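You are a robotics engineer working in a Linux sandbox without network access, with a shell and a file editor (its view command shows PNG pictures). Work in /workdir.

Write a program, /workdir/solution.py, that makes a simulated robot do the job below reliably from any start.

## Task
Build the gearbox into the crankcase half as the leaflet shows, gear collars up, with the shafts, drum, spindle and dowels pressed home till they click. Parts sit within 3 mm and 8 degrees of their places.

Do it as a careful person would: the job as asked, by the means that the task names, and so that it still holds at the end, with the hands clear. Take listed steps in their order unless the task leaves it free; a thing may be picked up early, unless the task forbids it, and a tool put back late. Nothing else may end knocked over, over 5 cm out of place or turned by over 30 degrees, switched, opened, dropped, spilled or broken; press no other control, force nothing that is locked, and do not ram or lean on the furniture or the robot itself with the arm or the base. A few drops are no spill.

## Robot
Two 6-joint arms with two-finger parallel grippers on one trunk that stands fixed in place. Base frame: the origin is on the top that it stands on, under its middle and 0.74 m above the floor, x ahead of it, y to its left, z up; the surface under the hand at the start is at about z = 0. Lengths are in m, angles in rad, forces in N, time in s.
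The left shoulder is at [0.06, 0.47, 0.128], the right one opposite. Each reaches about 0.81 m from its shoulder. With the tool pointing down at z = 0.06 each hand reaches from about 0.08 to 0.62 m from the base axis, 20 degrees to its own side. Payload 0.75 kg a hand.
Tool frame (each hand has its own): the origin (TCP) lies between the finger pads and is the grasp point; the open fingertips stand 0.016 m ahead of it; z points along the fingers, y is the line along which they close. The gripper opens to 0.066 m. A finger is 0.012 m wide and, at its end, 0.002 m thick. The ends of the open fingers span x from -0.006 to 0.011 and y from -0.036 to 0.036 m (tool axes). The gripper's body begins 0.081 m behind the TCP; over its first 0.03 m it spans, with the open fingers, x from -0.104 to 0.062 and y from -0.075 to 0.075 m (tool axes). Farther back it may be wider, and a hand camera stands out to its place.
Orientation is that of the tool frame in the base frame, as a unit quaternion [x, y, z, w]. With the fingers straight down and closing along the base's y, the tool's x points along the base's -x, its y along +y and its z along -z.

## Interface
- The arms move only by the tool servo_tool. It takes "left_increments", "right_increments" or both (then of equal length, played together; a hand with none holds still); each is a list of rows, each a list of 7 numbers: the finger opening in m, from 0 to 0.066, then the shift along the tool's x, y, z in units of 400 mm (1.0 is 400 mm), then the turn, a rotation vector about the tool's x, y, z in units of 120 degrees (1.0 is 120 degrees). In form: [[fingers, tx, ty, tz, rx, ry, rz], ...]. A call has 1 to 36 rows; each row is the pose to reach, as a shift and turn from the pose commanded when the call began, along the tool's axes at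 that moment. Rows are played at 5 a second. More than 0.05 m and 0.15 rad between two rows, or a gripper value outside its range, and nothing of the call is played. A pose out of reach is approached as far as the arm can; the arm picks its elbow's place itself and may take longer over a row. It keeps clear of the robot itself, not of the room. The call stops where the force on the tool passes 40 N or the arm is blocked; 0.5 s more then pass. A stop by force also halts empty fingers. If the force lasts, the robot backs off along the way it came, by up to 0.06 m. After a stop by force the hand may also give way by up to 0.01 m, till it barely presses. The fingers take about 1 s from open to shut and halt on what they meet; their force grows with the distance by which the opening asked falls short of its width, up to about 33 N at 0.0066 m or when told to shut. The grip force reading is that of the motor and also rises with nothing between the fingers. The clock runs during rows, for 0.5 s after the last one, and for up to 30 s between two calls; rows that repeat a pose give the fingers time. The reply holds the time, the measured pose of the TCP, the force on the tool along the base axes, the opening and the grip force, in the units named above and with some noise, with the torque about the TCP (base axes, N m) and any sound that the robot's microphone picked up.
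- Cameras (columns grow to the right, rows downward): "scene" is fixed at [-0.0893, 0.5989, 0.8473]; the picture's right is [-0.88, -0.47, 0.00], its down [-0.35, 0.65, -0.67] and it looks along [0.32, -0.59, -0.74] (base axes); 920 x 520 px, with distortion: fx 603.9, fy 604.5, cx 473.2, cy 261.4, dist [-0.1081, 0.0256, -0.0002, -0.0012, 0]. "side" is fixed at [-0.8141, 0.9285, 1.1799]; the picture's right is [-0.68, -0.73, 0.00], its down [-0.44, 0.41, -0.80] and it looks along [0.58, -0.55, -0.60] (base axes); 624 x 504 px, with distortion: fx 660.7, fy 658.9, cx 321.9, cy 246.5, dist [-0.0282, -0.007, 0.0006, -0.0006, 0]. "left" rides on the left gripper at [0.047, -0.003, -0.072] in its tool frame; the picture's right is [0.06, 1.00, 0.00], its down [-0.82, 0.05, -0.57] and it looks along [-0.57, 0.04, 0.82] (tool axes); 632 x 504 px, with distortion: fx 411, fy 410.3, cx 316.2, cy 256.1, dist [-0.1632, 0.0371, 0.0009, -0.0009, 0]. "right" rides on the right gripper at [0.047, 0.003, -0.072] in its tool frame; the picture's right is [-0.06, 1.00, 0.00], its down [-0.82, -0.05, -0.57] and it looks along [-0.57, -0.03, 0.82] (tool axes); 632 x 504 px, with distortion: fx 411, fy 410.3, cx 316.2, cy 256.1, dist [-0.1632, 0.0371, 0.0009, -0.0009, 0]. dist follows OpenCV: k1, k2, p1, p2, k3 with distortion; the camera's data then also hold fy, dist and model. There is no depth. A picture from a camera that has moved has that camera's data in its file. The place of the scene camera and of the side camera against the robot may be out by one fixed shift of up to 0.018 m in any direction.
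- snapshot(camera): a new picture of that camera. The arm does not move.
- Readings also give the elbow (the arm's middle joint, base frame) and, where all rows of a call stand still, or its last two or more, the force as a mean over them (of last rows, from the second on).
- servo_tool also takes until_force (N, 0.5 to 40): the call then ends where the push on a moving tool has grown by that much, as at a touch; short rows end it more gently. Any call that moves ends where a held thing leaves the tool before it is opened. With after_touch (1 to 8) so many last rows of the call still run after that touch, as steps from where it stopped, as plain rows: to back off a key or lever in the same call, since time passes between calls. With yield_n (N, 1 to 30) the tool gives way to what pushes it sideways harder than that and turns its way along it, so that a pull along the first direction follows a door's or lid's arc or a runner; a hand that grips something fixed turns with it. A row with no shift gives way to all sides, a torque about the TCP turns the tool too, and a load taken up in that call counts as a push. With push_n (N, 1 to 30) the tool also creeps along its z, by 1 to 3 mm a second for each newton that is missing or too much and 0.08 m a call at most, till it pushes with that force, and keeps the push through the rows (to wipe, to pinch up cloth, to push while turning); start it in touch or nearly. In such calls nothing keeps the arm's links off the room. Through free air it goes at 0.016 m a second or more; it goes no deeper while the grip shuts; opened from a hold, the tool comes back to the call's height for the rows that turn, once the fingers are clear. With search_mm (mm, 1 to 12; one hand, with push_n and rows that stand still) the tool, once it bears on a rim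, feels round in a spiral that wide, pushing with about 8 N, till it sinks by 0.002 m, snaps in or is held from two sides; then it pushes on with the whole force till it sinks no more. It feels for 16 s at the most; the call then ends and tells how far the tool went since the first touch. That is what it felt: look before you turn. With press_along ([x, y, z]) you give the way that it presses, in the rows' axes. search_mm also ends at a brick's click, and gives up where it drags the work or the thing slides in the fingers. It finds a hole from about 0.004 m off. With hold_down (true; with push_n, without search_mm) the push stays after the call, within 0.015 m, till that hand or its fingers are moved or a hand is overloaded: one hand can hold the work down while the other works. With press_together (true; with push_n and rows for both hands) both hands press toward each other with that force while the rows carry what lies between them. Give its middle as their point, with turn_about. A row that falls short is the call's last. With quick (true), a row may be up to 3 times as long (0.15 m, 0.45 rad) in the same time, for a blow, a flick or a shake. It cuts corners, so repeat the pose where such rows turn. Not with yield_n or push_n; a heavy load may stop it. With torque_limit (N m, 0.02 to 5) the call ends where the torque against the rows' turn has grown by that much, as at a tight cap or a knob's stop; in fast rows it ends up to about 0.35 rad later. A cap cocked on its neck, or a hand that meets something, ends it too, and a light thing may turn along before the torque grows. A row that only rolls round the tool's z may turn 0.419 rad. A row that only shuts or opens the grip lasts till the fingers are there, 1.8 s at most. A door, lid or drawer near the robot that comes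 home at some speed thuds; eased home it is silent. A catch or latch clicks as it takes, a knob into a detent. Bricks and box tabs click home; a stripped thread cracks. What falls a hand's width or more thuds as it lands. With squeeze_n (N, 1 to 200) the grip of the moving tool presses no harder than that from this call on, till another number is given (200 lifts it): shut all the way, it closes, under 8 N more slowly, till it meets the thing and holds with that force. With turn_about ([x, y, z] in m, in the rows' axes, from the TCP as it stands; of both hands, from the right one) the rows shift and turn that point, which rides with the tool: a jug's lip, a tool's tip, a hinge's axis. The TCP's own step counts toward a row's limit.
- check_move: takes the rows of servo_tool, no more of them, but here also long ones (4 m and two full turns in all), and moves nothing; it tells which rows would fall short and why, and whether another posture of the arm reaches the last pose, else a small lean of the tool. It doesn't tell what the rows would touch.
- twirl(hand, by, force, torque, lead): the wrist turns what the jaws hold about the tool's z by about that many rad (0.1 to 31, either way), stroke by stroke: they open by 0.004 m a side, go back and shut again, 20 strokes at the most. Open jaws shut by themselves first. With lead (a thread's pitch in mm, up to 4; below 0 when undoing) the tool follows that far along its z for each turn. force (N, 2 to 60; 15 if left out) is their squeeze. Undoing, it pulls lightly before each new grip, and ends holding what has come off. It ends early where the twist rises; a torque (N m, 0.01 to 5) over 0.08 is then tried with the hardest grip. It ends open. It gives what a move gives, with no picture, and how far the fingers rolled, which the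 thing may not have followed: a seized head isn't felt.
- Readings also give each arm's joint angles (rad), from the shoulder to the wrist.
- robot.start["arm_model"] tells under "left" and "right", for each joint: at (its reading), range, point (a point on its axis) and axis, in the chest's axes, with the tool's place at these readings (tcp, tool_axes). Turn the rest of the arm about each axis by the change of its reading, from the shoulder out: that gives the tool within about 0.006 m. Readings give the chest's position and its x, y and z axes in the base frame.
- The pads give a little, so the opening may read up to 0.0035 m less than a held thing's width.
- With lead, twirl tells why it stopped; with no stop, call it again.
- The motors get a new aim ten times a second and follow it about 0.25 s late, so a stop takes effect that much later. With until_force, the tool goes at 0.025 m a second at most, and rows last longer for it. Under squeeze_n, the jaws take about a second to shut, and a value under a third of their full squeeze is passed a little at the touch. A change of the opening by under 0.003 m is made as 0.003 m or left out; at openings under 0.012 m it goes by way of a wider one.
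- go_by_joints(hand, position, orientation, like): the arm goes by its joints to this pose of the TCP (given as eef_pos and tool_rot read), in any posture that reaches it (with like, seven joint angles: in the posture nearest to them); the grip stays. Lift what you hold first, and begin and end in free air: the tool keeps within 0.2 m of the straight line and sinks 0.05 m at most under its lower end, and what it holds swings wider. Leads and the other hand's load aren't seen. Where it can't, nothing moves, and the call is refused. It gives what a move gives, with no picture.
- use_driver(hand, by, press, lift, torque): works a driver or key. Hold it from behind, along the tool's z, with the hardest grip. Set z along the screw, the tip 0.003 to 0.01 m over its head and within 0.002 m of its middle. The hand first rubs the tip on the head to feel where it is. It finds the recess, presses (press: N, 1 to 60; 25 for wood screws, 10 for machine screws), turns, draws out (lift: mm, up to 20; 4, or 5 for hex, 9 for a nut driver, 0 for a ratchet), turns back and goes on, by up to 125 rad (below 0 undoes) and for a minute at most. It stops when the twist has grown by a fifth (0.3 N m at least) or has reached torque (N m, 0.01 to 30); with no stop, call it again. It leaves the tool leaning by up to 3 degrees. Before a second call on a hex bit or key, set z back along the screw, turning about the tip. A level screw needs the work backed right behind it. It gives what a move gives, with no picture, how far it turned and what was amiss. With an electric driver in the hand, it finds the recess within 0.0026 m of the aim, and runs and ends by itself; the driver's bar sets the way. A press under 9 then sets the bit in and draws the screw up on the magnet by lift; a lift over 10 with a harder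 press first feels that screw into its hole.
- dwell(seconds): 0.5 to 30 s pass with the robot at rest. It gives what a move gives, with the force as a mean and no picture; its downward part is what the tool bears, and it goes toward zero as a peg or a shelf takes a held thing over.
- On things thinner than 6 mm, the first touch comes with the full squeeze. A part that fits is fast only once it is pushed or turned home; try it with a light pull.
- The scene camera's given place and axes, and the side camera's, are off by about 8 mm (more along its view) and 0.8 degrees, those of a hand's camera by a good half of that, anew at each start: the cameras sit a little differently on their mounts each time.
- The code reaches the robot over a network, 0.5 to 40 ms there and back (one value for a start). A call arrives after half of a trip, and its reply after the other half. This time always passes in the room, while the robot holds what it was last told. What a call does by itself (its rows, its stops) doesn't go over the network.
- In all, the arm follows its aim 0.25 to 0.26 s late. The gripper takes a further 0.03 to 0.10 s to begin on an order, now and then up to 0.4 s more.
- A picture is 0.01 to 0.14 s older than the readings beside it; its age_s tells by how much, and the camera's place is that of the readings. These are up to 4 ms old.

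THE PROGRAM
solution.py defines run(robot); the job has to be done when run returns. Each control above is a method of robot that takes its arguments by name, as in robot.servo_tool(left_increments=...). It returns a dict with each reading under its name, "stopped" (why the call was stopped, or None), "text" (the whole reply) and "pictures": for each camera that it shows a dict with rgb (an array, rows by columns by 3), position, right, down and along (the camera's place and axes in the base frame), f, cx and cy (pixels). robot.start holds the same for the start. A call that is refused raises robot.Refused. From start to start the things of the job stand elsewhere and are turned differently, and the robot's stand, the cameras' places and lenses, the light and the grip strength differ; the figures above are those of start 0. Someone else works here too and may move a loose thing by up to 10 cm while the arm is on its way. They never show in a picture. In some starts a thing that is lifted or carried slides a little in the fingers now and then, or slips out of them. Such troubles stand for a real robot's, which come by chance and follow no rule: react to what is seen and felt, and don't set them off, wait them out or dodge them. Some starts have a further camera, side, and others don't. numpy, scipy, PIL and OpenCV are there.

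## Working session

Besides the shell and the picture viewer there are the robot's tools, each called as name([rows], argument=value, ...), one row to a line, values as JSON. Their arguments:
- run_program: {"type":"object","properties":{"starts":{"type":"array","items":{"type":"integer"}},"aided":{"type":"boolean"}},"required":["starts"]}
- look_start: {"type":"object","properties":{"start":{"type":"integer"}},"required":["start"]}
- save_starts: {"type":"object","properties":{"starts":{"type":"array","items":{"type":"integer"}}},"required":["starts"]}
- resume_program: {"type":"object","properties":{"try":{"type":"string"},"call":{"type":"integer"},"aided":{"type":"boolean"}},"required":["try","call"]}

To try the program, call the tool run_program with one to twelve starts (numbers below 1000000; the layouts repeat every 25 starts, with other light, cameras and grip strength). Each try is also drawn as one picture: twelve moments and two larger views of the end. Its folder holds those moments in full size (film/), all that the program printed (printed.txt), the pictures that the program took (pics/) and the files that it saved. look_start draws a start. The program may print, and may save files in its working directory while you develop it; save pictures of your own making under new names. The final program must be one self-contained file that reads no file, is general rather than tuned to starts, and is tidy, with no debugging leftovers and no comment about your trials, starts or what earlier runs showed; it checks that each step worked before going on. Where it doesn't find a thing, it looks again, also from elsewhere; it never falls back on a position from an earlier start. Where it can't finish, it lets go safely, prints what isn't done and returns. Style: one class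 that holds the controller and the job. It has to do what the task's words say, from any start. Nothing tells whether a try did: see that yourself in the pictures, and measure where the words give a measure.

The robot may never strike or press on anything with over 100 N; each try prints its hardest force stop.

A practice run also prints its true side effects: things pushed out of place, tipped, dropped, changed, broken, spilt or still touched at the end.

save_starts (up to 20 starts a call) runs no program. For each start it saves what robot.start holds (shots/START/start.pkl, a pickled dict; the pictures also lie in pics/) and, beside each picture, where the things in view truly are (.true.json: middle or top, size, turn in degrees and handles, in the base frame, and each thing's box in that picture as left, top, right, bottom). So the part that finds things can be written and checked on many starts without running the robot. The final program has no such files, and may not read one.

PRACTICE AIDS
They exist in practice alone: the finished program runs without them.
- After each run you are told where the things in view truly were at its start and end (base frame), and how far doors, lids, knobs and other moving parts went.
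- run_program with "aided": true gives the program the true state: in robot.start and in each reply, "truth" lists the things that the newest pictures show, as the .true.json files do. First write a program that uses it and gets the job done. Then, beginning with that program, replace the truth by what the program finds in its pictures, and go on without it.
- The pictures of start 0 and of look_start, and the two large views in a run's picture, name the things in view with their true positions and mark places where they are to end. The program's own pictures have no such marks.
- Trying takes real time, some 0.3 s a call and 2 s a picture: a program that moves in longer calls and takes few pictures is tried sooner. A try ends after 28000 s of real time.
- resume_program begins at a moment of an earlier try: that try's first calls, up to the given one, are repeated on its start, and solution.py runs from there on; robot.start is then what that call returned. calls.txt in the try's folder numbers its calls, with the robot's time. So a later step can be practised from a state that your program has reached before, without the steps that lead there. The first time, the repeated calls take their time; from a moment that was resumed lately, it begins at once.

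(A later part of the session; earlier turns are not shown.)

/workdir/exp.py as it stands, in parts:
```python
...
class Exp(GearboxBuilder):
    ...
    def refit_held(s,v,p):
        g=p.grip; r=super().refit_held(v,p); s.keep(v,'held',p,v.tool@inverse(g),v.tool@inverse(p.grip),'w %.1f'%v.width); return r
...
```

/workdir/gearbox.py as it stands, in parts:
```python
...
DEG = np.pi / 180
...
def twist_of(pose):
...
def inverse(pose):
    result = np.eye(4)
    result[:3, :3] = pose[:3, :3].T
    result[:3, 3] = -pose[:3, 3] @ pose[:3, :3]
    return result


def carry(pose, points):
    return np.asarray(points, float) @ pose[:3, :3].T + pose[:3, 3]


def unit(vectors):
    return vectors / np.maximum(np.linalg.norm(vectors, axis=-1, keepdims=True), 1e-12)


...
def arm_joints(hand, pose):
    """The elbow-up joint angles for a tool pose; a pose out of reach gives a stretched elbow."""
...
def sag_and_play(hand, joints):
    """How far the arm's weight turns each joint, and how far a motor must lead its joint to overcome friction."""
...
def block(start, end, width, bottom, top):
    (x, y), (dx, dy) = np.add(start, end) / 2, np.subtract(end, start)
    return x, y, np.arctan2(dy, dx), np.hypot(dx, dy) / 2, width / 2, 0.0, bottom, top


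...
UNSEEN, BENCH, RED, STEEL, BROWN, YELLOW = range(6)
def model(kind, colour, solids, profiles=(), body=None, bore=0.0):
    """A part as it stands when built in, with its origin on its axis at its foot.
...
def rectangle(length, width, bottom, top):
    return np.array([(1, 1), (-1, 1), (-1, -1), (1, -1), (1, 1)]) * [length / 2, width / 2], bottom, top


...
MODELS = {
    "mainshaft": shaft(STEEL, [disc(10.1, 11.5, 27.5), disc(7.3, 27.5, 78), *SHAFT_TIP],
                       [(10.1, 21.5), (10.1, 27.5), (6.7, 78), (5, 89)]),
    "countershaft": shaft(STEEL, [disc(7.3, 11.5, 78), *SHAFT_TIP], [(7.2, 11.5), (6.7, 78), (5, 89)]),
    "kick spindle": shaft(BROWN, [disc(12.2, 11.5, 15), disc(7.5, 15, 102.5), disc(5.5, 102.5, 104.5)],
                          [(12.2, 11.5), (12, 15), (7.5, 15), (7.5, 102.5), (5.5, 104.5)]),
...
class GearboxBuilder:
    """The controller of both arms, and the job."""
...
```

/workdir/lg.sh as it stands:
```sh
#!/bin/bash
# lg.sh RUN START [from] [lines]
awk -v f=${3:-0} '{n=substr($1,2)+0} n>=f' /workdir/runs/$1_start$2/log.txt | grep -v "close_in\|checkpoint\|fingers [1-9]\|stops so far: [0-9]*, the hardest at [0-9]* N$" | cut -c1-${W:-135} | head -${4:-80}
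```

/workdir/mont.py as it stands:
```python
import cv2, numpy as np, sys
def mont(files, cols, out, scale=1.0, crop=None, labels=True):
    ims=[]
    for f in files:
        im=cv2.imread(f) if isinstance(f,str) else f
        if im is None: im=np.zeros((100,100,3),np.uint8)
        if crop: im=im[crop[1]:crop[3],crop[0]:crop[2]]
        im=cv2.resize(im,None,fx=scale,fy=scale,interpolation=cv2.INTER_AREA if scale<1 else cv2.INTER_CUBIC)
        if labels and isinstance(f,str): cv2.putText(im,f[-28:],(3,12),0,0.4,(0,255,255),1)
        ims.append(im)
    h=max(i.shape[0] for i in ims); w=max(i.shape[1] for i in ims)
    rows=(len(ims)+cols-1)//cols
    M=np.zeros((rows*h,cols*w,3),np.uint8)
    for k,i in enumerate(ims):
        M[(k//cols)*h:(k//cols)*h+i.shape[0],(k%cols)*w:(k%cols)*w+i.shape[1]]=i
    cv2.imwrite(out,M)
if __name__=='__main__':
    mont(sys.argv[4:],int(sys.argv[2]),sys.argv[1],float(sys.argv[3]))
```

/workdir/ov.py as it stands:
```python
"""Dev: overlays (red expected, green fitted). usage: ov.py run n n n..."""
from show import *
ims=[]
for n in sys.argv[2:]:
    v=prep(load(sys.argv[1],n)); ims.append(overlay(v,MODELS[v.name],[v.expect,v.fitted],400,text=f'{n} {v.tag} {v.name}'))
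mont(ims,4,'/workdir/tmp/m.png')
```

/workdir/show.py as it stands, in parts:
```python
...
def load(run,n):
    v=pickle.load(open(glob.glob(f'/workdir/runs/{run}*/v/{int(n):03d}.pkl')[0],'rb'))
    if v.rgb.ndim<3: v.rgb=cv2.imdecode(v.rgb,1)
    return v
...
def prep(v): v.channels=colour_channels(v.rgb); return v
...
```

```bash
cd /workdir; W=150 ./lg.sh 042 113 548 26;  W=150 ./lg.sh 052 124 655 75 | grep -v "rest moved\|drift"
```

```text
[549 650s]    held moved [-0.1 -0.2 -0.5] rot [ 0.  -0.5  0.1] tilt 0.8 found 0.53  w 11.2
[549 652s]    drift [-0.3  0.5  1.2] 0.36
[558 657s]    <servo_tool> None | heard: snap
[558 657s]    TAP from [-0.7  2.4  6.9] to [-1.3  5.1  6.2] q2 1.77
[559 658s]      lean 4 [-2.   7.   5.7] F [-1.  5. 19.]
[563 662s]    held moved [ 1.8 -2.1 -0.4] rot [ 0.   2.2 -0.1] tilt 2.2 found 0.52  w 11.2
[564 663s]    <servo_tool> None | heard: pop
[565 664s]    held moved [-2.6  5.9 -2.3] rot [ 0.6 -5.  -0.8] tilt 4.1 found 0.48  w 11.2
[567 665s]    held moved [ 0.4  0.  -0.6] rot [ 0.3 -0.3 -0.3] tilt 0.6 found 0.53  w 11.2
[567 668s]    drift [-0.3  0.6  0.8] 0.40
[576 675s]    TAP from [ 0.4  1.7 10.9] to [ 5.4 -6.1 -2.3] q2 1.82
[577 675s]      lean 4 [ 7.6 -6.9 -3.5] F [ 1.  1. 31.]
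[581 679s]    held moved [ 1.5  0.7 -2.4] rot [ 0.6  0.3 -0.9] tilt 1.7 found 0.53  w 10.8
[583 681s]    held moved [-0.4  1.2  0.1] rot [ 0.2 -0.7 -0.2] tilt 0.7 found 0.57  w 10.8
[583 682s]    drift [-0.4  0.6  0.5] 0.39
[587 686s]    TAP from [-0.5 -0.3  4.7] to [0.3 0.1 0.7] q2 1.75
[588 687s]      lean 4 [-0.   0.1  0.2] F [-3. -2.  5.]
[589 688s]      lean 7 [-0.   0.   0.2] F [-2. -2.  9.]
[590 689s]      lean 10 [0.1 0.  0.2] F [-0. -0. 13.]
[594 693s]    held moved [-1.4  1.9  0.1] rot [-0.1 -1.4  0.1] tilt 1.4 found 0.55  w 10.8
[594 694s]    drift [-0.3  0.2  0.8] 0.38
[600 700s]    TAP from [-0.5  0.2  3.3] to [-0.3  0.3 -0.3] q2 1.71
[601 701s]      lean 4 [-0.3  0.3 -0.4] F [-3. -2.  7.]
[602 702s]      lean 7 [ 0.   0.1 -0.5] F [-4. -3. 11.]
[603 703s]      lean 10 [ 1.8 -2.  -1.4] F [-2. -4. 15.]
[604 705s]      lean 10 [ 4.8 -5.6 -2.9] F [-1. -4. 13.]
[655 901s]    held moved [ 0.  -0.1  0.1] rot [0.  0.1 0. ] tilt 0.6 found 0.68  w 28.9
[659 906s]    TAP 1 to [ 0.6 -0.6  0.5] q2 0.88
[660 906s]      lean 4 [ 1.9 -1.4 -0.3] F [-1.  2.  4.]
[661 907s]      lean 7 [ 1.7 -1.4 -0.5] F [ 0.  2. 10.]
[662 908s]    <servo_tool> None | heard: snap
[662 908s]      lean 10 [  1.3  -0.1 -10.9] F [-2.  3. 11.]
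[662 908s]    lower 0 to 28.1 got 28.8
[664 910s]      lean 8 [  1.3  -0.1 -10.9] F [-10.   9.  10.]
[665 910s]      lean 13 [  1.1  -0.2 -11.1] F [-8.  9. 16.]
[666 911s]      lean 17 [  1.1  -0.1 -11.2] F [-12.  12.  21.]
[667 912s]      lean 21 [  1.1  -0.1 -11.2] F [-4.  6. 27.]
[668 913s]      lean 25 [  1.1  -0.2 -11.3] F [-1.  3. 31.]
[672 918s]    seat moved [ 0.2 -0.2 -0.1] rot [-0.5 -0.2 -0.3] tilt 0.6 found 0.59  drop 0.6 -> up -0.1
[685 930s]    TAP 2 to [ 1.3 -0.3  0.7] q2 1.17
[686 931s]      lean 7 [ 1.2 -0.2  0.4] F [-5.  7. 11.]
[687 932s]      lean 8 [ 1.3 -0.2  0.4] F [-1.  1. 14.]
[688 932s]      lean 13 [ 1.2 -0.2  0.3] F [ 2. -2. 21.]
[689 934s]      lean 17 [ 1.2 -0.2  0.2] F [-2.  3. 24.]
[690 934s]      lean 21 [ 1.2 -0.2  0.2] F [-5.  7. 27.]
[691 935s]      lean 25 [ 1.  -0.1  0.2] F [-6.  8. 31.]
[700 942s]    TAP 1 to [ 0.3  0.8 -0.1] q2 1.21
[701 943s]      lean 8 [ 0.   1.1 -0.3] F [-1.  2. 13.]
[702 944s]      lean 13 [ 0.   1.1 -0.4] F [ 3. -4. 21.]
[703 944s]      lean 17 [-0.1  1.1 -0.5] F [ 1. -2. 24.]
[704 945s]      lean 21 [-0.1  1.2 -0.5] F [ 2. -4. 29.]
[705 946s]      lean 25 [-0.2  1.2 -0.5] F [-4.  4. 29.]
[706 947s]      lean 28 [-0.3  1.2 -0.5] F [-0.  1. 35.]
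[710 955s] plan shift drum [385.4 -19.3  68.5] axis [0. 0. 1.] cost 5.4 right (10, 10) risk 0 to [385.4 -19.3  28.5] 7s
[721 966s]    fingers 0 -> 29.0 tool moved [-0.4  1.2 -0. ]
[722 967s]    <servo_tool> None | heard: pop
[723 969s]    held moved [ 1.2  0.  -0.2] rot [-0.1 -1.   0. ] tilt 0.7 found 0.38  w 28.9
[725 971s]    held moved [ 0.3  0.2 -0.1] rot [-0.1 -0.2  0. ] tilt 0.8 found 0.68  w 28.9
[727 972s]    held moved [-0.2 -0.1  0. ] rot [ 0.   0.2 -0. ] tilt 0.2 found 0.64  w 28.9
[731 977s]    TAP 1 to [-0.3  0.4 -1. ] q2 0.96
[732 978s]      lean 4 [-0.9 -0.3 -6.8] F [-3. -4. -1.]
[733 979s]    lower 1 to 28.7 got 29.5
[735 981s]      lean 8 [ -0.4   0.3 -11.3] F [-4. -6.  8.]
[736 982s]    <servo_tool> None | heard: snap
[736 982s]      lean 13 [ -0.1   0.6 -12.5] F [ 1.  3. 18.]
[740 983s] STAGE 14 shift drum done
[740 1022s] plan kick pinion [210.3 306.    5. ] axis [0. 0. 1.] cost 16.3 left (160, 20) risk 0 to [299.6 -78.5  45. ] 38s
[752 1039s]    fingers 0 -> 28.1 tool moved [-0.5  0.2 -0.8]
[754 1041s]    held moved [ 0.5  0.4 -0.2] rot [0.1 0.  0.9] tilt 0.8 found 0.63  w 28.1
[756 1045s]    held moved [ 0.1  0.2 -0.2] rot [-0.1  0.9 -0.1] tilt 1.3 found 0.55  w 28.1
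[758 1047s]    held moved [-0.  -0.1 -0.1] rot [ 0.1 -0.1  0. ] tilt 0.2 found 0.56  w 28.1
[763 1052s]    TAP 1 to [-0.   0.8 -1.3] q2 0.60
[764 1053s]      lean 2 [ 1.1  1.  -4.3] F [ 3. -6.  3.]
[765 1054s]      lean 4 [  1.1   0.8 -11.8] F [-1.  1.  0.]
[773 1062s]    lower 8 to 60.4 got 60.2
[777 1067s]    seat moved [-0.  -0.1  0.5] rot [0.6 1.6 1.5] tilt 1.6 found 0.10  drop 16.0 -> NOT SEEN
[781 1072s] look_down 300.0 -79.0 200 0 right missing []
[781 1074s]    seat moved [0.  0.1 0.2] rot [ 0.1 -0.  -0.1] tilt 0.0 found 0.46  drop 16.0 -> up 0.2
[781 1074s] STAGE 15 kick pinion done
[781 1074s] plan oil strainer [ 409.4 -286.6   33. ] axis [0. 0. 1.] cost 7.0 right (3, -10) risk 0 to [278.7  20.9  27. ] 0s
[792 1082s]    fingers 0 -> 34.8 tool moved [ 0.3 -0.1  0.1]
[794 1084s]    held moved [-2.6 -0.1 -0.1] rot [-0.3  6.   0.6] tilt 6.7 found 0.73  w 34.8
[797 1090s]    held moved [ 0.1  0.1 -0.6] rot [ 0.2 -1.2 -0.5] tilt 1.1 found 0.69  w 34.8
[799 1092s]    held moved [-4.2 -0.2 -0.2] rot [-0.  -6.7 -0.2] tilt 6.4 found 0.72  w 34.8
[801 1094s]    held moved [ 0.1 -0.1  0.2] rot [-0.  0. -0.] tilt 0.3 found 0.66  w 34.8
```

```bash
cd /workdir; n=$(grep "STAGE 15" runs/052_start123/log.txt | sed 's/^\[\([0-9]*\).*/\1/'); W=130 ./lg.sh 052 123 $n 140 | grep -v "rest moved\|drift\|lean [35] " | head -75
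```

```text
[731 971s] STAGE 15 kick pinion done
[731 971s] plan oil strainer [ 467.9 -281.7   33. ] axis [0. 0. 1.] cost 7.0 right (-175, -20) risk 0 to [339.4  22.2  26.8] 0s
[745 978s]    fingers 0 -> 34.8 tool moved [-0.1  0.6  0.5]
[747 980s]    held moved [-0.1  0.1  0.5] rot [ 0.1  1.  -0. ] tilt 0.7 found 0.62  w 34.8
[749 983s]    held moved [-2.8 -0.1 -0.6] rot [ 0.  -4.5 -0.2] tilt 4.1 found 0.62  w 34.8
[751 985s]    held moved [ 0.  -0.   0.4] rot [ 0.   0.3 -0. ] tilt 0.1 found 0.55  w 34.8
[757 991s]    TAP 2 to [ 0.9 -0.1 -0.9] q2 1.10
[760 993s]      lean 7 [ 1.   0.4 -1.4] F [-1. -3. 13.]
[761 994s]      lean 7 [ 0.9  0.5 -1.4] F [-2. -4. 13.]
[765 996s]    held moved [-0.  -0.1 -0.1] rot [-0.1 -0.   0. ] tilt 0.3 found 0.61  w 34.8
[770 1002s]    TAP 1 to [-0.2 -1.  -1.7] q2 1.10
[773 1004s]      lean 7 [-0.1 -1.2 -1.9] F [-1. -2. 11.]
[777 1007s]    held moved [0.  0.  0.1] rot [ 0. -0. -0.] tilt 0.1 found 0.58  w 34.8
[781 1014s]    TAP 1 to [ 0.1 -0.5 -1.2] q2 1.09
[784 1016s]      lean 7 [ 0.1 -0.1 -1.5] F [ 0.  5. 14.]
[788 1019s]    held moved [-0.   0.  -0.1] rot [-0. -0.  0.] tilt 0.5 found 0.63  w 34.8
[792 1026s]    TAP 1 to [ 0.5  0.1 -0.3] q2 1.10
[795 1029s]      lean 7 [ 0.1 -0.7 -1.8] F [-2. -6. 11.]
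[799 1032s]    held moved [ 0. -0.  0.] rot [-0.   0.2  0. ] tilt 0.4 found 0.54  w 34.8
[803 1037s]    TAP 1 to [ 0.3 -0.7 -1.4] q2 1.10
[806 1040s]      lean 7 [ 0.3 -1.1 -1.9] F [-2. -5. 11.]
[810 1043s]    held moved [-0.   0.  -0.1] rot [ 0.  -0.1  0. ] tilt 0.2 found 0.59  w 34.8
[814 1048s]    TAP 1 to [-0.   0.9  0.2] q2 1.08
[817 1051s]      lean 7 [-0.1 -1.  -1.8] F [-1. -3.  9.]
[821 1054s]    held moved [ 0.  -0.   0.1] rot [ 0.   0.1 -0.1] tilt 0.6 found 0.56  w 34.8
[827 1061s]    TAP 1 to [ 0.6 -0.2 -1.6] q2 1.12
[830 1064s]      lean 7 [ 0.6 -0.5 -1.9] F [-1. -3. 12.]
[834 1067s]    held moved [-0.  -0.  -0.1] rot [-0.  -0.1  0. ] tilt 0.3 found 0.63  w 34.8
[838 1072s]    TAP 1 to [-0.3  0.  -0.1] q2 1.08
[841 1075s]      lean 7 [-0.7  0.8 -2. ] F [ 1.  4. 13.]
[845 1077s]    held moved [ 0.  -0.   0.1] rot [-0.   0.1  0. ] tilt 0.4 found 0.56  w 34.8
[851 1084s]    TAP 1 to [-0.5 -0.2 -1.8] q2 1.10
[854 1087s]      lean 7 [-0.6 -0.4 -1.8] F [-2. -6. 11.]
[858 1090s]    held moved [-0.   0.  -0.1] rot [ 0.  -0.2  0. ] tilt 0.3 found 0.61  w 34.8
[867 1098s]    TAP 2 to [ 0.2  1.2 -0.3] q2 1.07
[870 1101s]      lean 7 [ 0.1  0.7 -1.9] F [-2. -4. 12.]
[874 1104s]    held moved [-0.  0. -0.] rot [ 0.   0.1 -0. ] tilt 0.5 found 0.56  w 34.8
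[878 1113s]    TAP 1 to [0.4 0.7 0.9] q2 1.11
[881 1116s]      lean 7 [-1.  -1.8 -1.9] F [-1. -4.  9.]
[885 1119s]    held moved [ 0.  -0.  -0.1] rot [-0.   0.1  0. ] tilt 0.6 found 0.61  w 34.8
[889 1125s]    TAP 1 to [ 0.1  0.4 -0.7] q2 1.09
[892 1128s]      lean 7 [-1.1 -0.5 -2.1] F [-2. -5.  9.]
[896 1134s]    held moved [3.4 0.2 0.8] rot [ 0.   5.3 -0.1] tilt 5.6 found 0.75  w 34.8
[906 1139s]    TAP 1 to [0.6 1.6 0.3] q2 1.86
[906 1139s]    lower 0 to 31.6 got 32.4
[910 1142s] plan oil strainer [ 467.8 -281.9   32.1] axis [0. 0. 1.] cost 7.0 right (-175, -20) risk 0 to [339.4  22.2  26.8] 0s
[924 1149s]    fingers 0 -> 34.8 tool moved [-0.1  0.6  0.8]
[926 1151s]    held moved [-0.5  0.   0.6] rot [ 0.   0.7 -0. ] tilt 0.3 found 0.64  w 34.8
[928 1155s]    held moved [-0.6 -0.   0.4] rot [ 0.  -1.3 -0. ] tilt 0.9 found 0.60  w 34.8
[930 1157s]    held moved [ 0. -0. -0.] rot [-0.   0.2  0. ] tilt 0.2 found 0.56  w 34.8
[935 1165s]    TAP 1 to [0.7 0.6 0.9] q2 1.06
[940 1171s]    lower 3 to 26.7 got 26.0
[944 1176s]    seat moved [-0.1  0.3  0.3] rot [-0.4 -0.2 -0.1] tilt 0.5 found 0.63  drop 0.0 -> up 0.3
[945 1177s] STAGE 16 oil strainer done
[945 1191s] plan case dowel [ 393.  -171.4    4.9] axis [-0.8  0.6  0. ] cost 8.6 right (146, 40) risk 0 to [332.7  72.2  44.8] 14
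[955 1201s]    fingers 0 -> 8.4 tool moved [-0.1 -0.1 -0. ]
[957 1202s]    held moved [0.  0.3 0.2] rot [ 0.  -0.3 -0. ] tilt 91.0 found 0.57  w 8.4
[959 1207s]    held moved [0.1 0.2 0.5] rot [-0.   1.3 -0. ] tilt 1.4 found 0.66  w 8.4
[961 1209s]    held moved [-0.1 -0.1  0.2] rot [ 0.  -0.1  0. ] tilt 0.2 found 0.70  w 8.4
[968 1216s]    TAP 2 to [ 0.6  0.1 -0.8] q2 1.62
[969 1218s]      lean 4 [-0.9  0.2 -6. ] F [-0.  1.  3.]
[969 1218s]    lower 0 to 50.0 got 50.2
[973 1222s]    seat moved [0.2 0.  0.3] rot [ 0.1 -0.1  0.1] tilt 0.2 found 0.49  drop 4.2 -> up 0.3
[982 1235s]    TAP 3 to [0.9 0.7 2.6] q2 1.17
[983 1236s]      lean 7 [1.4 0.3 2.5] F [ 1.  0. 17.]
[984 1237s]      lean 8 [1.4 0.1 2.7] F [-1. -3. 17.]
[985 1238s]      lean 13 [ 1.5 -0.1  2.7] F [-1. -3. 23.]
[986 1238s]      lean 17 [ 1.6 -0.2  2.6] F [-0. -1. 26.]
[987 1239s]      lean 21 [ 1.5 -0.4  2.6] F [-3. -6. 29.]
[988 1240s]      lean 25 [ 1.8 -0.5  2.6] F [ 1.  2. 37.]
[999 1251s]    TAP 3 to [1.3 0.9 3.5] q2 1.17
[1000 1252s]      lean 8 [1.4 0.8 3.5] F [-1. -3. 19.]
[1001 1253s]      lean 13 [ 1.7 -0.3  3.1] F [ 0. -0. 26.]
[1002 1254s]      lean 17 [ 1.6 -0.6  3. ] F [-1. -2. 28.]
[1003 1255s]      lean 21 [ 1.7 -0.7  2.9] F [-3. -7. 31.]
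```

```bash
cd /workdir; cat show.py | head -40; python show.py 052_start123 747 749 751 896 928 930
```

```text
"""Dev: montage of saved views. usage: show.py run n n n..."""
import sys,glob,pickle
from gearbox import *
from mont import mont
def load(run,n):
    v=pickle.load(open(glob.glob(f'/workdir/runs/{run}*/v/{int(n):03d}.pkl')[0],'rb'))
    if v.rgb.ndim<3: v.rgb=cv2.imdecode(v.rgb,1)
    return v
def bright(v): return (255*(v.rgb[...,::-1]/255.)**.75).astype(np.uint8).copy()
def overlay(v,shape,poses,size=320,scale=1.5,text=''):
    pts=[project(v,carry(T,visible_edges(v,shape,T,1.)[0])) for T in poses]
    allp=np.concatenate(pts); c=(allp.min(0)+allp.max(0))/2 if len(allp) else np.array([316,200.])
    if len(allp): scale=min(4,size/(np.ptp(allp,axis=0).max()+30))
    M=np.array([[scale,0,size/2-c[0]*scale],[0,scale,size/2-c[1]*scale]]); im=cv2.warpAffine(bright(v),M,(size,size),flags=cv2.INTER_CUBIC)
    for p,col in zip(pts[::-1],((0,255,0),(0,0,255),(255,0,0))):
        for q in p*scale+M[:,2]: cv2.circle(im,tuple((q*16).round().astype(int)),8,col,-1,cv2.LINE_AA,4)
    cv2.putText(im,text,(3,14),0,.45,(0,255,255),1); return im
def prep(v): v.channels=colour_channels(v.rgb); return v
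if __name__=='__main__':
    ims=[]
    for n in sys.argv[2:]:
        v=load(sys.argv[1],n); im=bright(v); cv2.putText(im,f'{n} {v.tag}',(3,14),0,.5,(0,255,255),1); ims.append(im)
    mont(ims,3,'/workdir/tmp/m.png')
```

View /workdir/tmp/m.png

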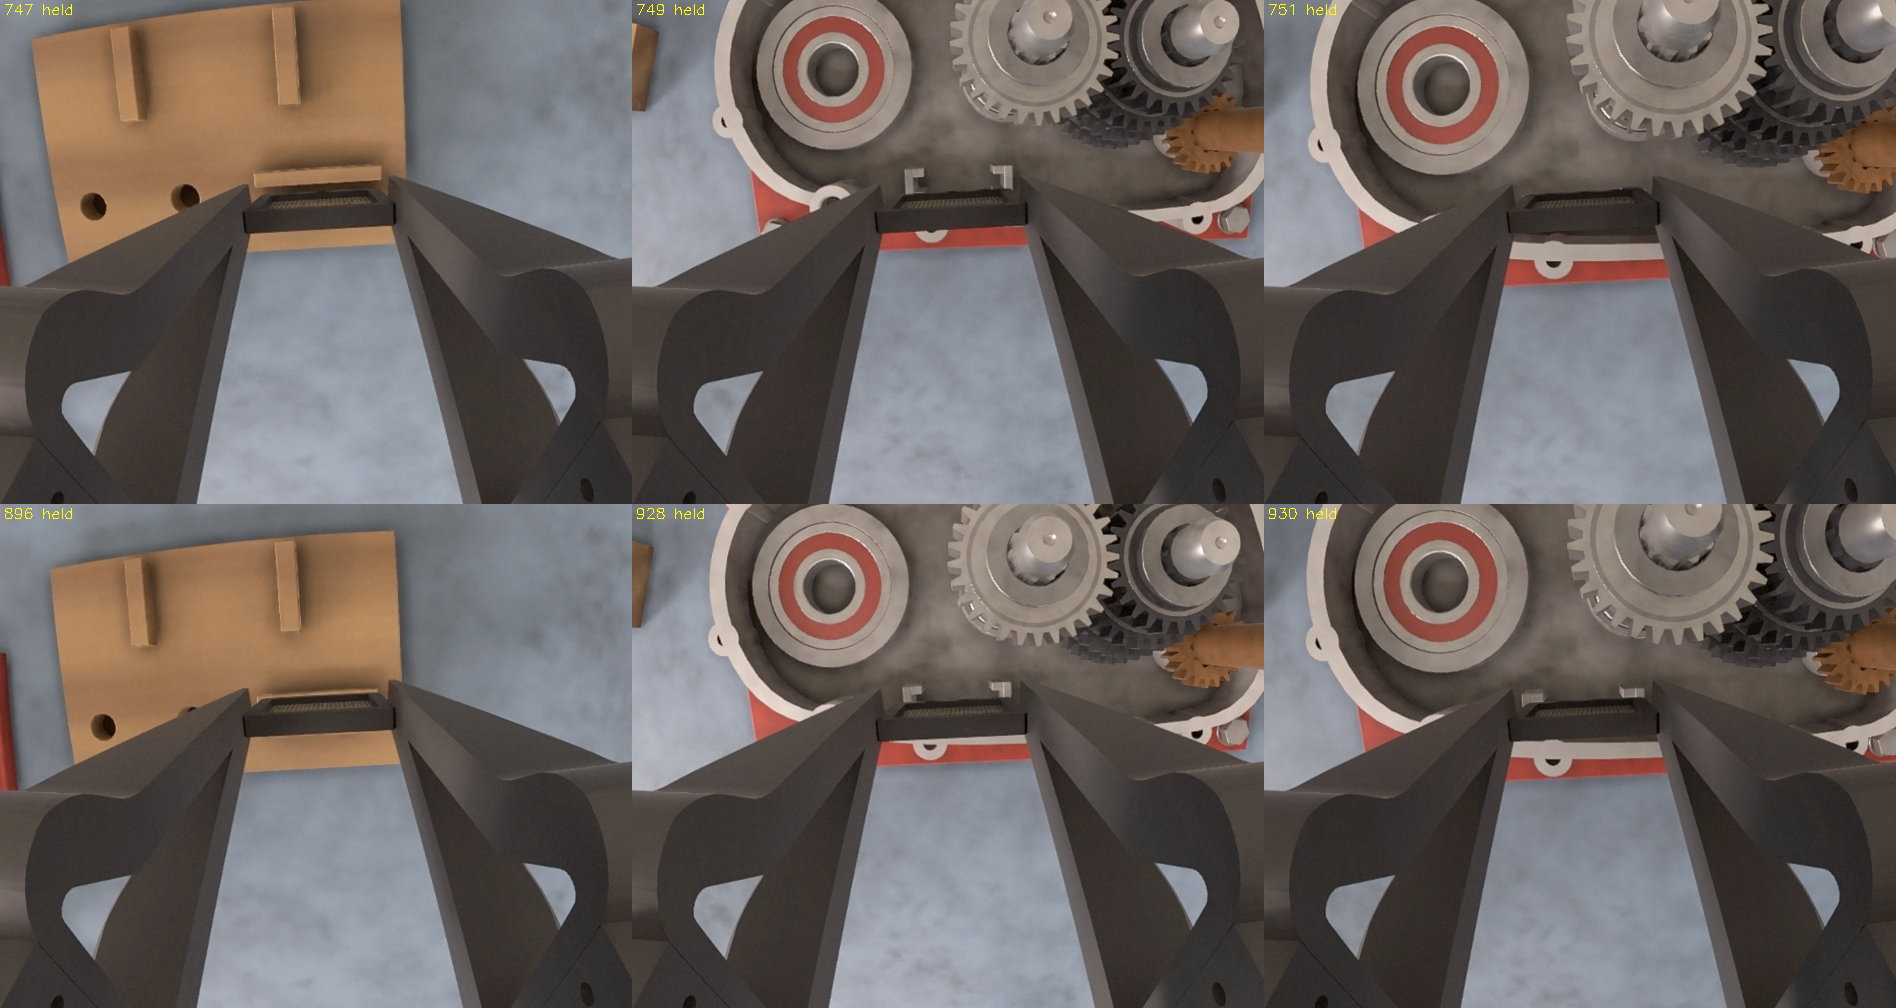

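```bash
cd /workdir; cat tmp/t10.py | head -50; cat tmp/cmp.sh; for f in runs/04[2-4]*/log.txt runs/052*/log.txt; do awk -v f=$f '/\] plan /{on=($4=="oil"); if(on) printf "\n%s %s %s %s:", substr(f,6,12),$(NF-9),$(NF-8),$(NF-7)} on&&/held moved/{match($0,/rot \[[^]]*\]/); r=substr($0,RSTART+5,RLENGTH-6); split(r,a," "); match($0,/found [0-9.]*/); printf " %s(%s)",a[2],substr($0,RSTART+7,3)} on&&/TAP/{printf " T"}' $f; done | cut -c1-200
```

```text
# replay refit_held on saved views: compare with the logged fit
from tmp.off import *
from show import load,prep,overlay,mont
import os
b=GearboxBuilder.__new__(GearboxBuilder); ims=[]
kinds=sys.argv[1].split(',')
for run in sys.argv[2:]:
  last=None
  for f in sorted(glob.glob(f'runs/{run}/v/*.pkl'),key=lambda f:int(os.path.basename(f)[:-4])):
    v=pickle.load(open(f,'rb'))
    if v.tag=='rest': last=None
    if v.tag!='held' or MODELS[v.name].kind not in kinds: continue
    v=prep(load(run,v.n))
    if last is None: p=Record(model=MODELS[v.name],grip=inverse(v.expect)@v.tool,first_grip=inverse(v.expect)@v.tool,clarity=0.7); cnt=0
    last=v; cnt+=1
    if cnt>5: continue
    g=p.grip; t=time.time(); b.refit_held(v,p); T=v.tool@inverse(p.grip)
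    print(run[-3:],v.n,v.name[:9],'step',inverse(p.grip)[:3,3]-inverse(g)[:3,3],'vs old',carry(inverse(v.tool),T[:3,3])-carry(inverse(v.tool),v.fitted[:3,3]),'found %.2f %.1fs'%(p.clarity,time.time()-t),flush=True)
python -m tmp.t10 drum,shaft,gear,fork,washer,strainer,dowel "$@" > tmp/o.txt; python - <<'PY'
import re,numpy as np,collections
rows=collections.defaultdict(list)
for l in open('/workdir/tmp/o.txt'):
    m=re.match(r'(\d+) (\d+) (.*?) step \[(.*?)\] vs old \[(.*?)\] found (\S+)',l)
    st=np.array(m.group(4).split(),float); d=np.array(m.group(5).split(),float); f=float(m.group(6))
    rows[m.group(3)].append((np.linalg.norm(d),f))
    if np.linalg.norm(d)>2.2 or np.linalg.norm(st)>3 or f<0.3: print(l.strip())
for k,v in rows.items():
    v=np.array(v); print(k,len(v),'diff med %.2f'%np.median(v[:,0]),'found min %.2f med %.2f'%(v[:,1].min(),np.median(v[:,1])))
PY

042_start106 cost 7.5 right: 0.1(.92) -0.9(.80) 0.1(.86) T -0.(.84) T -0.(.85) T -0.(.84) T -0.(.84) T
042_start107 6.7 right (31,: 0.(.81) 0.2(.76) 0.2(.78) T 0.1(.78) T
042_start108 cost 6.8 right: 0.3(.89) -0.(.83) -0.1(.86) 0.2(.88) T -0.1(.87) T
042_start113 5.8 right (174,: 0.8(.74) -1.2(.74) 0.1(.76) T
042_start115 6.4 right (-21,: 0.7(.91) 0.(.84) -0.(.86) T
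043_start110 6.8 right (178,: 0.1(.79) -0.9(.73) 0.2(.77) T -0.3(.72) T 0.1(.74) T
043_start111 cost 6.6 right: -0.8(.88) 0.2(.83) -0.(.87) T
043_start112 cost 6.1 right: -0.6(.80) -0.9(.77) 0.2(.81) T
043_start114 cost 6.5 right: 0.6(.75) -0.8(.81) -0.3(.83) T 0.(.88) -0.1(.83) T
043_start116 cost 6.8 right: 0.1(.95) 0.3(.81) -0.(.82) T 0.1(.81) -0.(.81) T
043_start134 cost 7.6 right: 0.(.79) -0.8(.71) -0.1(.81) T -0.(.79) T
044_start118 (176, -20) risk: 0.4(.75) 0.6(.63) -1.9(.49) T 0.3(.58) T
044_start119 right (-8, -20): -0.(.59) -1.7(.66) 0.9(.68) T -0.(.69) T 0.1(.70) T
044_start120 right (-4, -10): 4.6(.70) -5.2(.61) -0.5(.65) T
044_start139 (-13, -10) risk: 5.(.73) -5.5(.76) -0.1(.73) T -0.(.72) 0.1(.71) T -0.(.73) T 0.(.71) T
044_start141 right (-15, -20): 1.7(.80) 4.5(.78) 0.1(.74) T
052_start123 right (-175, -20): 1.(.62) -4.5(.62) 0.3(.55) T -0.(.61) T -0.(.58) T -0.(.63) T 0.2(.54) T -0.1(.59) T 0.1(.56) T -0.1(.63) T 0.1(.56) T -0.2(.61) T 0.1(.56) T 0.1(.61) T 5.3(.75) T
052_start123 right (-175, -20): 0.7(.64) -1.3(.60) 0.2(.56) T
052_start124 (3, -10) risk: 6.(.73) -1.2(.69) -6.7(.72) 0.(.66) T
052_start125 right (2, -10): 0.6(.81) -1.3(.69) -0.2(.75) T
052_start127 right (-11, -20): 0.2(.71) -1.3(.70) 0.2(.65) -0.1(.61) T
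052_start129 right (171, -20): -0.4(.67) -1.2(.64) 0.4(.65) T
```

```bash
cd /workdir; grep -H "plan oil" runs/04[2-4]*/log.txt | sed 's/runs.//; s/.log.txt.*axis//' | cut -c1-80; grep -n "oil strainer\": model" -A1 tmp/gearbox_v9.py tmp/gearbox_v10.py | cut -c1-200; python ov.py 052_start124 794 797 799 801
```

```text
042_start106 [0. 0. 1.] cost 7.5 right (-1, -10) to [284.4  24.9  26.9] 1s
042_start107 [0. 0. 1.] cost 6.7 right (31, 30) to [332.8  19.7  27. ] 0s
042_start108 [0. 0. 1.] cost 6.8 right (19, 30) to [333.3  26.7  26.9] 0s
042_start113 [0. 0. 1.] cost 5.8 right (174, -20) to [336.3 -77.   27. ] 1s
042_start115 [0. 0. 1.] cost 6.4 right (-21, 30) to [325.8  23.6  27. ] 0s
043_start110 [0. 0. 1.] cost 6.8 right (178, -20) to [339.2  20.6  27. ] 0s
043_start111 [0. 0. 1.] cost 6.6 right (-3, -10) to [278.8 -28.4  26.7] 0s
043_start112 [0. 0. 1.] cost 6.1 right (3, -20) to [287.8 -75.9  26.8] 1s
043_start114 [0. 0. 1.] cost 6.5 right (-13, -10) to [280.4 -26.5  26.9] 1s
043_start116 [0. 0. 1.] cost 6.8 right (165, 30) to [336.5  19.7  26.9] 1s
043_start134 [0. 0. 1.] cost 7.6 right (-3, -10) to [283.8  23.6  26.9] 0s
044_start118 [0. 0. 1.] cost 6.9 right (176, -20) risk 0 to [340.   25.3  27. ] 
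044_start119 [0. 0. 1.] cost 6.9 right (-8, -20) risk 0 to [332.8  21.   26.8] 1
044_start120 [0. 0. 1.] cost 6.5 right (-4, -10) risk 0 to [284.5 -27.8  26.9] 1
044_start139 [0. 0. 1.] cost 6.5 right (-13, -10) risk 0 to [281.7 -27.2  27. ] 
044_start141 [0. 0. 1.] cost 6.8 right (-15, -20) risk 0 to [334.6  20.   26.9] 
tmp/gearbox_v9.py:289:    "oil strainer": model("strainer", STEEL, [block((-18, 0), (18, 0), 5, 0, 34)], [rectangle(36, 5, 0, 34)]),
tmp/gearbox_v9.py-290-    "case dowel": model("dowel", STEEL, [disc(5, 0, 24)], rings((3.4, 0), (4, 0), (5, 1), (5, 23), (4, 24), (3.4, 24)),
--
tmp/gearbox_v10.py:291:    "oil strainer": model("strainer", STEEL, [block((-18, 0), (18, 0), 5, 0, 34)],
tmp/gearbox_v10.py-292-                          [rectangle(36, 5, 0, 34), rectangle(26, 0.1, 4.5, 4.5)], bore=14),
```

View /workdir/tmp/m.png

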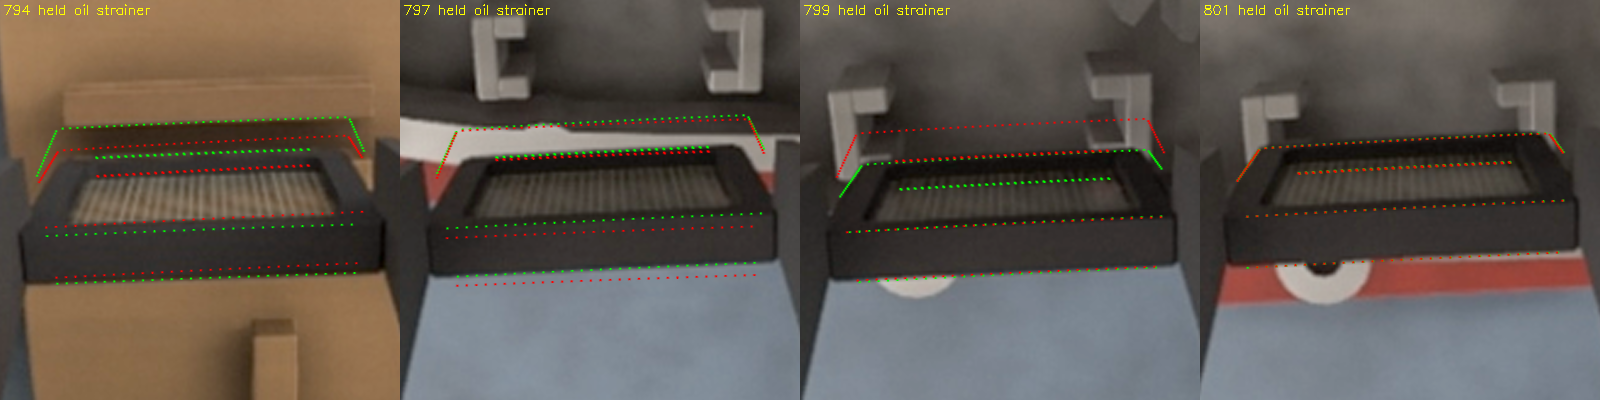

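```bash
cd /workdir; cat > tmp/t30.py <<'E'
from tmp.off import *
from show import load,prep
import os
b=GearboxBuilder.__new__(GearboxBuilder)
B=[block((-18, 0), (18, 0), 5, 0, 34)]
V={'plain':model("strainer", STEEL, B, [rectangle(36, 5, 0, 34)]),'now':MODELS['oil strainer']}
for run in sorted(glob.glob('runs/04[2-4]*')+glob.glob('runs/052*')):
  run=run[5:]; vs=[]
  for f in sorted(glob.glob(f'runs/{run}/v/*.pkl'),key=lambda f:int(os.path.basename(f)[:-4])):
    v=pickle.load(open(f,'rb'))
    if v.tag=='held' and v.name=='oil strainer' and len(vs)<4: vs.append(prep(load(run,v.n)))
  if not vs: continue
  msg=''
  for k,m in V.items():
    g0=inverse(vs[0].expect)@vs[0].tool; p=Record(model=m,grip=g0,first_grip=g0,clarity=0.7); msg+=' | '
    for v in vs:
        b.refit_held(v,p); msg+='%5.1f(%.2f)'%(twist_of(inverse(p.grip)@g0)[4]/DEG,p.clarity)
  print(run[-3:],'steep %.2f'%unit(carry(inverse(vs[0].expect),vs[0].camera[:3,3]))[2],msg,flush=True)
E
python -m tmp.t30
```

```text
106 steep 0.97  |   0.1(0.85) -0.8(0.79) -0.6(0.87) -0.7(0.84) |   0.2(0.69) -1.0(0.68) -0.7(0.73) -0.8(0.69)
107 steep 0.72  |   0.1(0.84)  0.2(0.72)  0.5(0.76)  0.6(0.77) |   0.1(0.76)  0.2(0.63)  0.5(0.67)  0.6(0.67)
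108 steep 0.71  |   0.2(0.87)  0.5(0.82)  0.4(0.84)  0.7(0.85) |   0.2(0.75)  0.5(0.70)  0.4(0.72)  0.7(0.73)
113 steep 0.99  |   1.1(0.75) -0.4(0.76) -0.1(0.70) |   1.4(0.73) -3.7(0.63) -0.1(0.57)
115 steep 0.71  |   0.5(0.89)  0.6(0.83)  0.6(0.84) |   0.5(0.76)  0.6(0.70)  0.6(0.71)
110 steep 0.99  |   1.8(0.80) -0.9(0.81) -0.7(0.76) -0.9(0.72) |   1.6(0.70) -1.2(0.62) -0.8(0.67) -1.0(0.62)
111 steep 0.96  |  -0.8(0.85) -0.6(0.85) -0.6(0.88) |   0.8(0.80)  1.0(0.73) -0.7(0.74)
112 steep 0.99  |  -0.8(0.79) -1.7(0.75) -1.3(0.76) |  -0.7(0.68) -1.8(0.62) -1.4(0.62)
114 steep 0.97  |   0.6(0.72) -0.2(0.81) -0.5(0.84) -0.4(0.87) |   0.6(0.59) -0.3(0.69) -0.6(0.72) -0.5(0.74)
116 steep 0.71  |   0.1(0.95)  0.4(0.74)  0.4(0.75)  0.7(0.74) |   0.1(0.83)  0.4(0.65)  0.4(0.66)  0.7(0.65)
134 steep 0.97  |   0.2(0.76) -0.8(0.74) -0.8(0.78) -0.8(0.82) |   0.1(0.65) -2.4(0.62) -3.0(0.62) -1.7(0.68)
118 steep 0.99  |   0.3(0.82) -1.0(0.81) -1.1(0.63) -0.7(0.76) |   0.5(0.76)  1.0(0.59) -1.0(0.50) -0.7(0.60)
119 steep 0.99  |  -0.2(0.68) -1.7(0.74) -0.8(0.71) -0.7(0.76) |   4.6(0.60) -1.8(0.66) -0.9(0.67) -0.8(0.68)
120 steep 0.98  |  -0.1(0.75) -0.5(0.78) -0.8(0.76) |   4.6(0.71) -0.6(0.61) -1.1(0.66)
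139 steep 0.97  |   0.4(0.78) -0.5(0.92) -0.6(0.86) -0.6(0.81) |   0.4(0.64) -0.6(0.76) -0.7(0.73) -0.8(0.69)
141 steep 0.99  |   0.4(0.83) -3.7(0.80) -0.2(0.79) |   1.7(0.81) -3.6(0.66) -3.8(0.65)
123 steep 0.99  |  -0.5(0.74) -0.2(0.76) -0.6(0.57)  0.1(0.67) |   1.1(0.62) -0.2(0.61) -0.7(0.48)  0.1(0.54)
124 steep 0.97  |  -0.3(0.69) -1.6(0.80) -1.7(0.76) -1.6(0.71) |   6.0(0.66)  4.9(0.69) -1.9(0.71) -1.8(0.66)
125 steep 0.96  |   0.4(0.89) -0.7(0.84) -0.9(0.90) |   0.6(0.81) -0.7(0.69) -0.9(0.75)
127 steep 0.99  |   0.1(0.83) -1.0(0.79) -0.7(0.73) -0.7(0.71) |   0.2(0.72) -1.1(0.67) -0.8(0.62) -0.8(0.63)
129 steep 0.99  |  -0.3(0.79) -1.6(0.76) -0.8(0.71) |  -0.1(0.69) -1.6(0.64) -0.8(0.67)
```

```bash
cd /workdir; grep -l "4.5, 4.5\|4.5,4.5" tmp/*.py | xargs ls -lt | head; for f in $(grep -l "4.5, 4.5\|4.5,4.5" tmp/t*.py tmp/e*.py | head -3); do echo == $f; head -c 1500 $f; done; grep -H "strainer" runs/043*/log.txt | grep -v "look_down" | grep -i "forget\|FAILED" | head
```

```text
-rw-r--r-- 1 agent agent 105467 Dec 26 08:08 tmp/gearbox_v12.py
-rw-r--r-- 1 agent agent 103799 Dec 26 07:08 tmp/gearbox_v11.py
-rw-r--r-- 1 agent agent 103301 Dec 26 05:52 tmp/gearbox_v10.py
-rw-r--r-- 1 agent agent    350 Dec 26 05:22 tmp/e51.py
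== tmp/e51.py
from ed import Ed
e=Ed()
e.between('''                          [rectangle(36, 5, 0, 34), rectangle(28, 5, 30, 30)''','''    "case dowel"''','''                          [rectangle(36, 5, 0, 34), rectangle(26, 0.1, 4.5, 4.5)], bore=14),
''')
e.rep("        part.clarity = max(found, 0.93 * part.clarity)\n","        part.clarity = found\n")
e.save()
```

```bash
cd /workdir; cat > tmp/t31.py <<'E'
from tmp.t29 import *
import warnings; warnings.simplefilter('ignore')
def torque(h,q): return sag_and_play(h,q)[0]/np.where(JOINT_SAG>0,JOINT_SAG,1)
R=[]
for k,run in enumerate(sorted(glob.glob('runs/052*'))):
    for n,h,a,l,c,pose,way,b,touch,stop,held,who in load(run[5:]):
        if touch or stop: continue
        sag,play=sag_and_play(h,b); lead=(arm_joints(h,pose)-b+sag+np.pi)%(2*np.pi)-np.pi
        for j in range(6):
            if way[j]!=0 and abs(b[j]-a[j])>2e-3 and np.sign(b[j]-a[j])==way[j]: R.append((k,h=='left',j,way[j],1000*(lead[j]-way[j]*play[j]),who=='slide',torque(h,b)[1],1000*abs(b[j]-a[j]),b[2]))
R=np.array(R,float)
for j in range(6):
  for sl in (1,0):
    msg=''
    for left in (1,0):
      for w in (1,-1):
        r=R[(R[:,2]==j)&(R[:,1]==left)&(R[:,3]==w)&(R[:,5]==sl)]
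        msg+=' | %s%+d n%4d med %5.1f iqr %4.1f'%('RL'[left],w,len(r),np.median(r[:,4]),np.subtract(*np.percentile(r[:,4],[75,25])) if len(r) else 0)
    print('j',j,'slide' if sl else 'play ',msg)
for w in (1,-1):
  for lo,hi in ((0,3),(3,4.5),(4.5,5.5),(5.5,6.5),(6.5,10)):
    r=R[(R[:,2]==1)&(R[:,3]==w)&(abs(R[:,6])>lo)&(abs(R[:,6])<hi)&(R[:,7]<100)]
    print(w,lo,hi,len(r),'%.1f'%np.median(r[:,4]),[round(np.median(r[(r[:,0]==k)&(r[:,1]==le),4]),1) for k in range(1,6) for le in (1,0)])
E
python -m tmp.t31 | sed 's/np.float64//g'
```

```text
j 0 slide  | L+1 n 142 med  -0.6 iqr  1.9 | L-1 n  92 med   0.8 iqr  1.6 | R+1 n 136 med  -0.9 iqr  1.9 | R-1 n 149 med   0.8 iqr  1.7
j 0 play   | L+1 n 507 med  -0.6 iqr  5.5 | L-1 n 480 med   0.4 iqr  6.2 | R+1 n 480 med  -0.9 iqr  5.0 | R-1 n 465 med   1.0 iqr  5.4
j 1 slide  | L+1 n 432 med  -0.2 iqr  2.5 | L-1 n   8 med  -1.1 iqr  2.1 | R+1 n 427 med  -0.2 iqr  2.3 | R-1 n   6 med   0.8 iqr  2.0
j 1 play   | L+1 n 603 med   0.5 iqr  7.4 | L-1 n 605 med  -2.1 iqr  6.8 | R+1 n 532 med   0.6 iqr  5.9 | R-1 n 593 med  -2.3 iqr  6.7
j 2 slide  | L+1 n 415 med  -0.1 iqr  4.1 | L-1 n 134 med  -0.3 iqr  4.1 | R+1 n 441 med  -0.2 iqr  3.9 | R-1 n 154 med  -1.0 iqr  4.2
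j 2 play   | L+1 n 567 med   3.6 iqr  9.7 | L-1 n 502 med  -4.4 iqr 10.8 | R+1 n 563 med   3.5 iqr  9.9 | R-1 n 473 med  -4.7 iqr 10.8
j 3 slide  | L+1 n 207 med  -0.3 iqr  2.0 | L-1 n 107 med   0.3 iqr  2.3 | R+1 n 186 med  -0.0 iqr  2.4 | R-1 n 129 med   0.2 iqr  3.1
j 3 play   | L+1 n 502 med  -0.5 iqr  5.8 | L-1 n 639 med   0.1 iqr  5.5 | R+1 n 501 med  -0.6 iqr  5.9 | R-1 n 616 med   0.6 iqr  5.8
j 4 slide  | L+1 n 135 med  -0.4 iqr  2.6 | L-1 n 493 med  -0.0 iqr  3.0 | R+1 n 146 med   0.1 iqr  2.6 | R-1 n 511 med   0.1 iqr  3.0
j 4 play   | L+1 n 586 med   0.0 iqr  7.1 | L-1 n 548 med   0.1 iqr  7.4 | R+1 n 537 med   0.1 iqr  7.5 | R-1 n 569 med  -0.2 iqr  7.1
j 5 slide  | L+1 n 174 med   0.5 iqr  4.4 | L-1 n 284 med  -0.3 iqr  3.3 | R+1 n 184 med   0.3 iqr  3.6 | R-1 n 247 med  -0.4 iqr  4.2
j 5 play   | L+1 n 569 med   2.1 iqr  7.8 | L-1 n 510 med  -1.0 iqr  8.4 | R+1 n 515 med   1.2 iqr  8.3 | R-1 n 509 med  -1.3 iqr  8.1
1 0 3 15 -0.3 [(nan), (-0.3), (-6.4), (nan), (-2.2), (1.3), (-10.9), (nan), (-2.1), (nan)]
1 3 4.5 50 0.2 [(1.7), (nan), (0.7), (0.4), (-1.2), (-0.8), (-0.8), (-0.8), (nan), (nan)]
1 4.5 5.5 73 -0.5 [(0.4), (nan), (0.1), (-1.8), (-1.1), (-0.6), (nan), (nan), (-1.2), (-0.5)]
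1 5.5 6.5 222 -0.1 [(0.5), (-0.1), (-0.0), (-0.1), (0.3), (-0.1), (0.1), (-0.1), (-0.8), (-0.4)]
1 6.5 10 883 -0.1 [(-0.2), (0.1), (-0.1), (-0.3), (0.1), (-0.3), (0.1), (0.2), (-0.1), (-0.2)]
-1 0 3 14 -2.2 [(nan), (nan), (nan), (nan), (-0.7), (-3.3), (nan), (nan), (nan), (nan)]
-1 3 4.5 17 -2.3 [(-1.3), (nan), (-3.4), (-3.1), (1.2), (2.0), (-0.5), (-0.3), (nan), (nan)]
-1 4.5 5.5 35 -1.6 [(-0.1), (-5.2), (1.1), (-3.3), (-1.8), (-1.6), (-0.2), (nan), (-2.0), (-2.6)]
-1 5.5 6.5 73 -2.6 [(-4.4), (-1.1), (-4.2), (-2.0), (-1.4), (-2.9), (-5.9), (-4.1), (-2.0), (-2.7)]
-1 6.5 10 447 -2.6 [(-4.2), (-4.2), (-0.3), (-2.1), (-3.3), (-2.0), (-2.0), (-1.6), (-2.8), (-2.2)]
```

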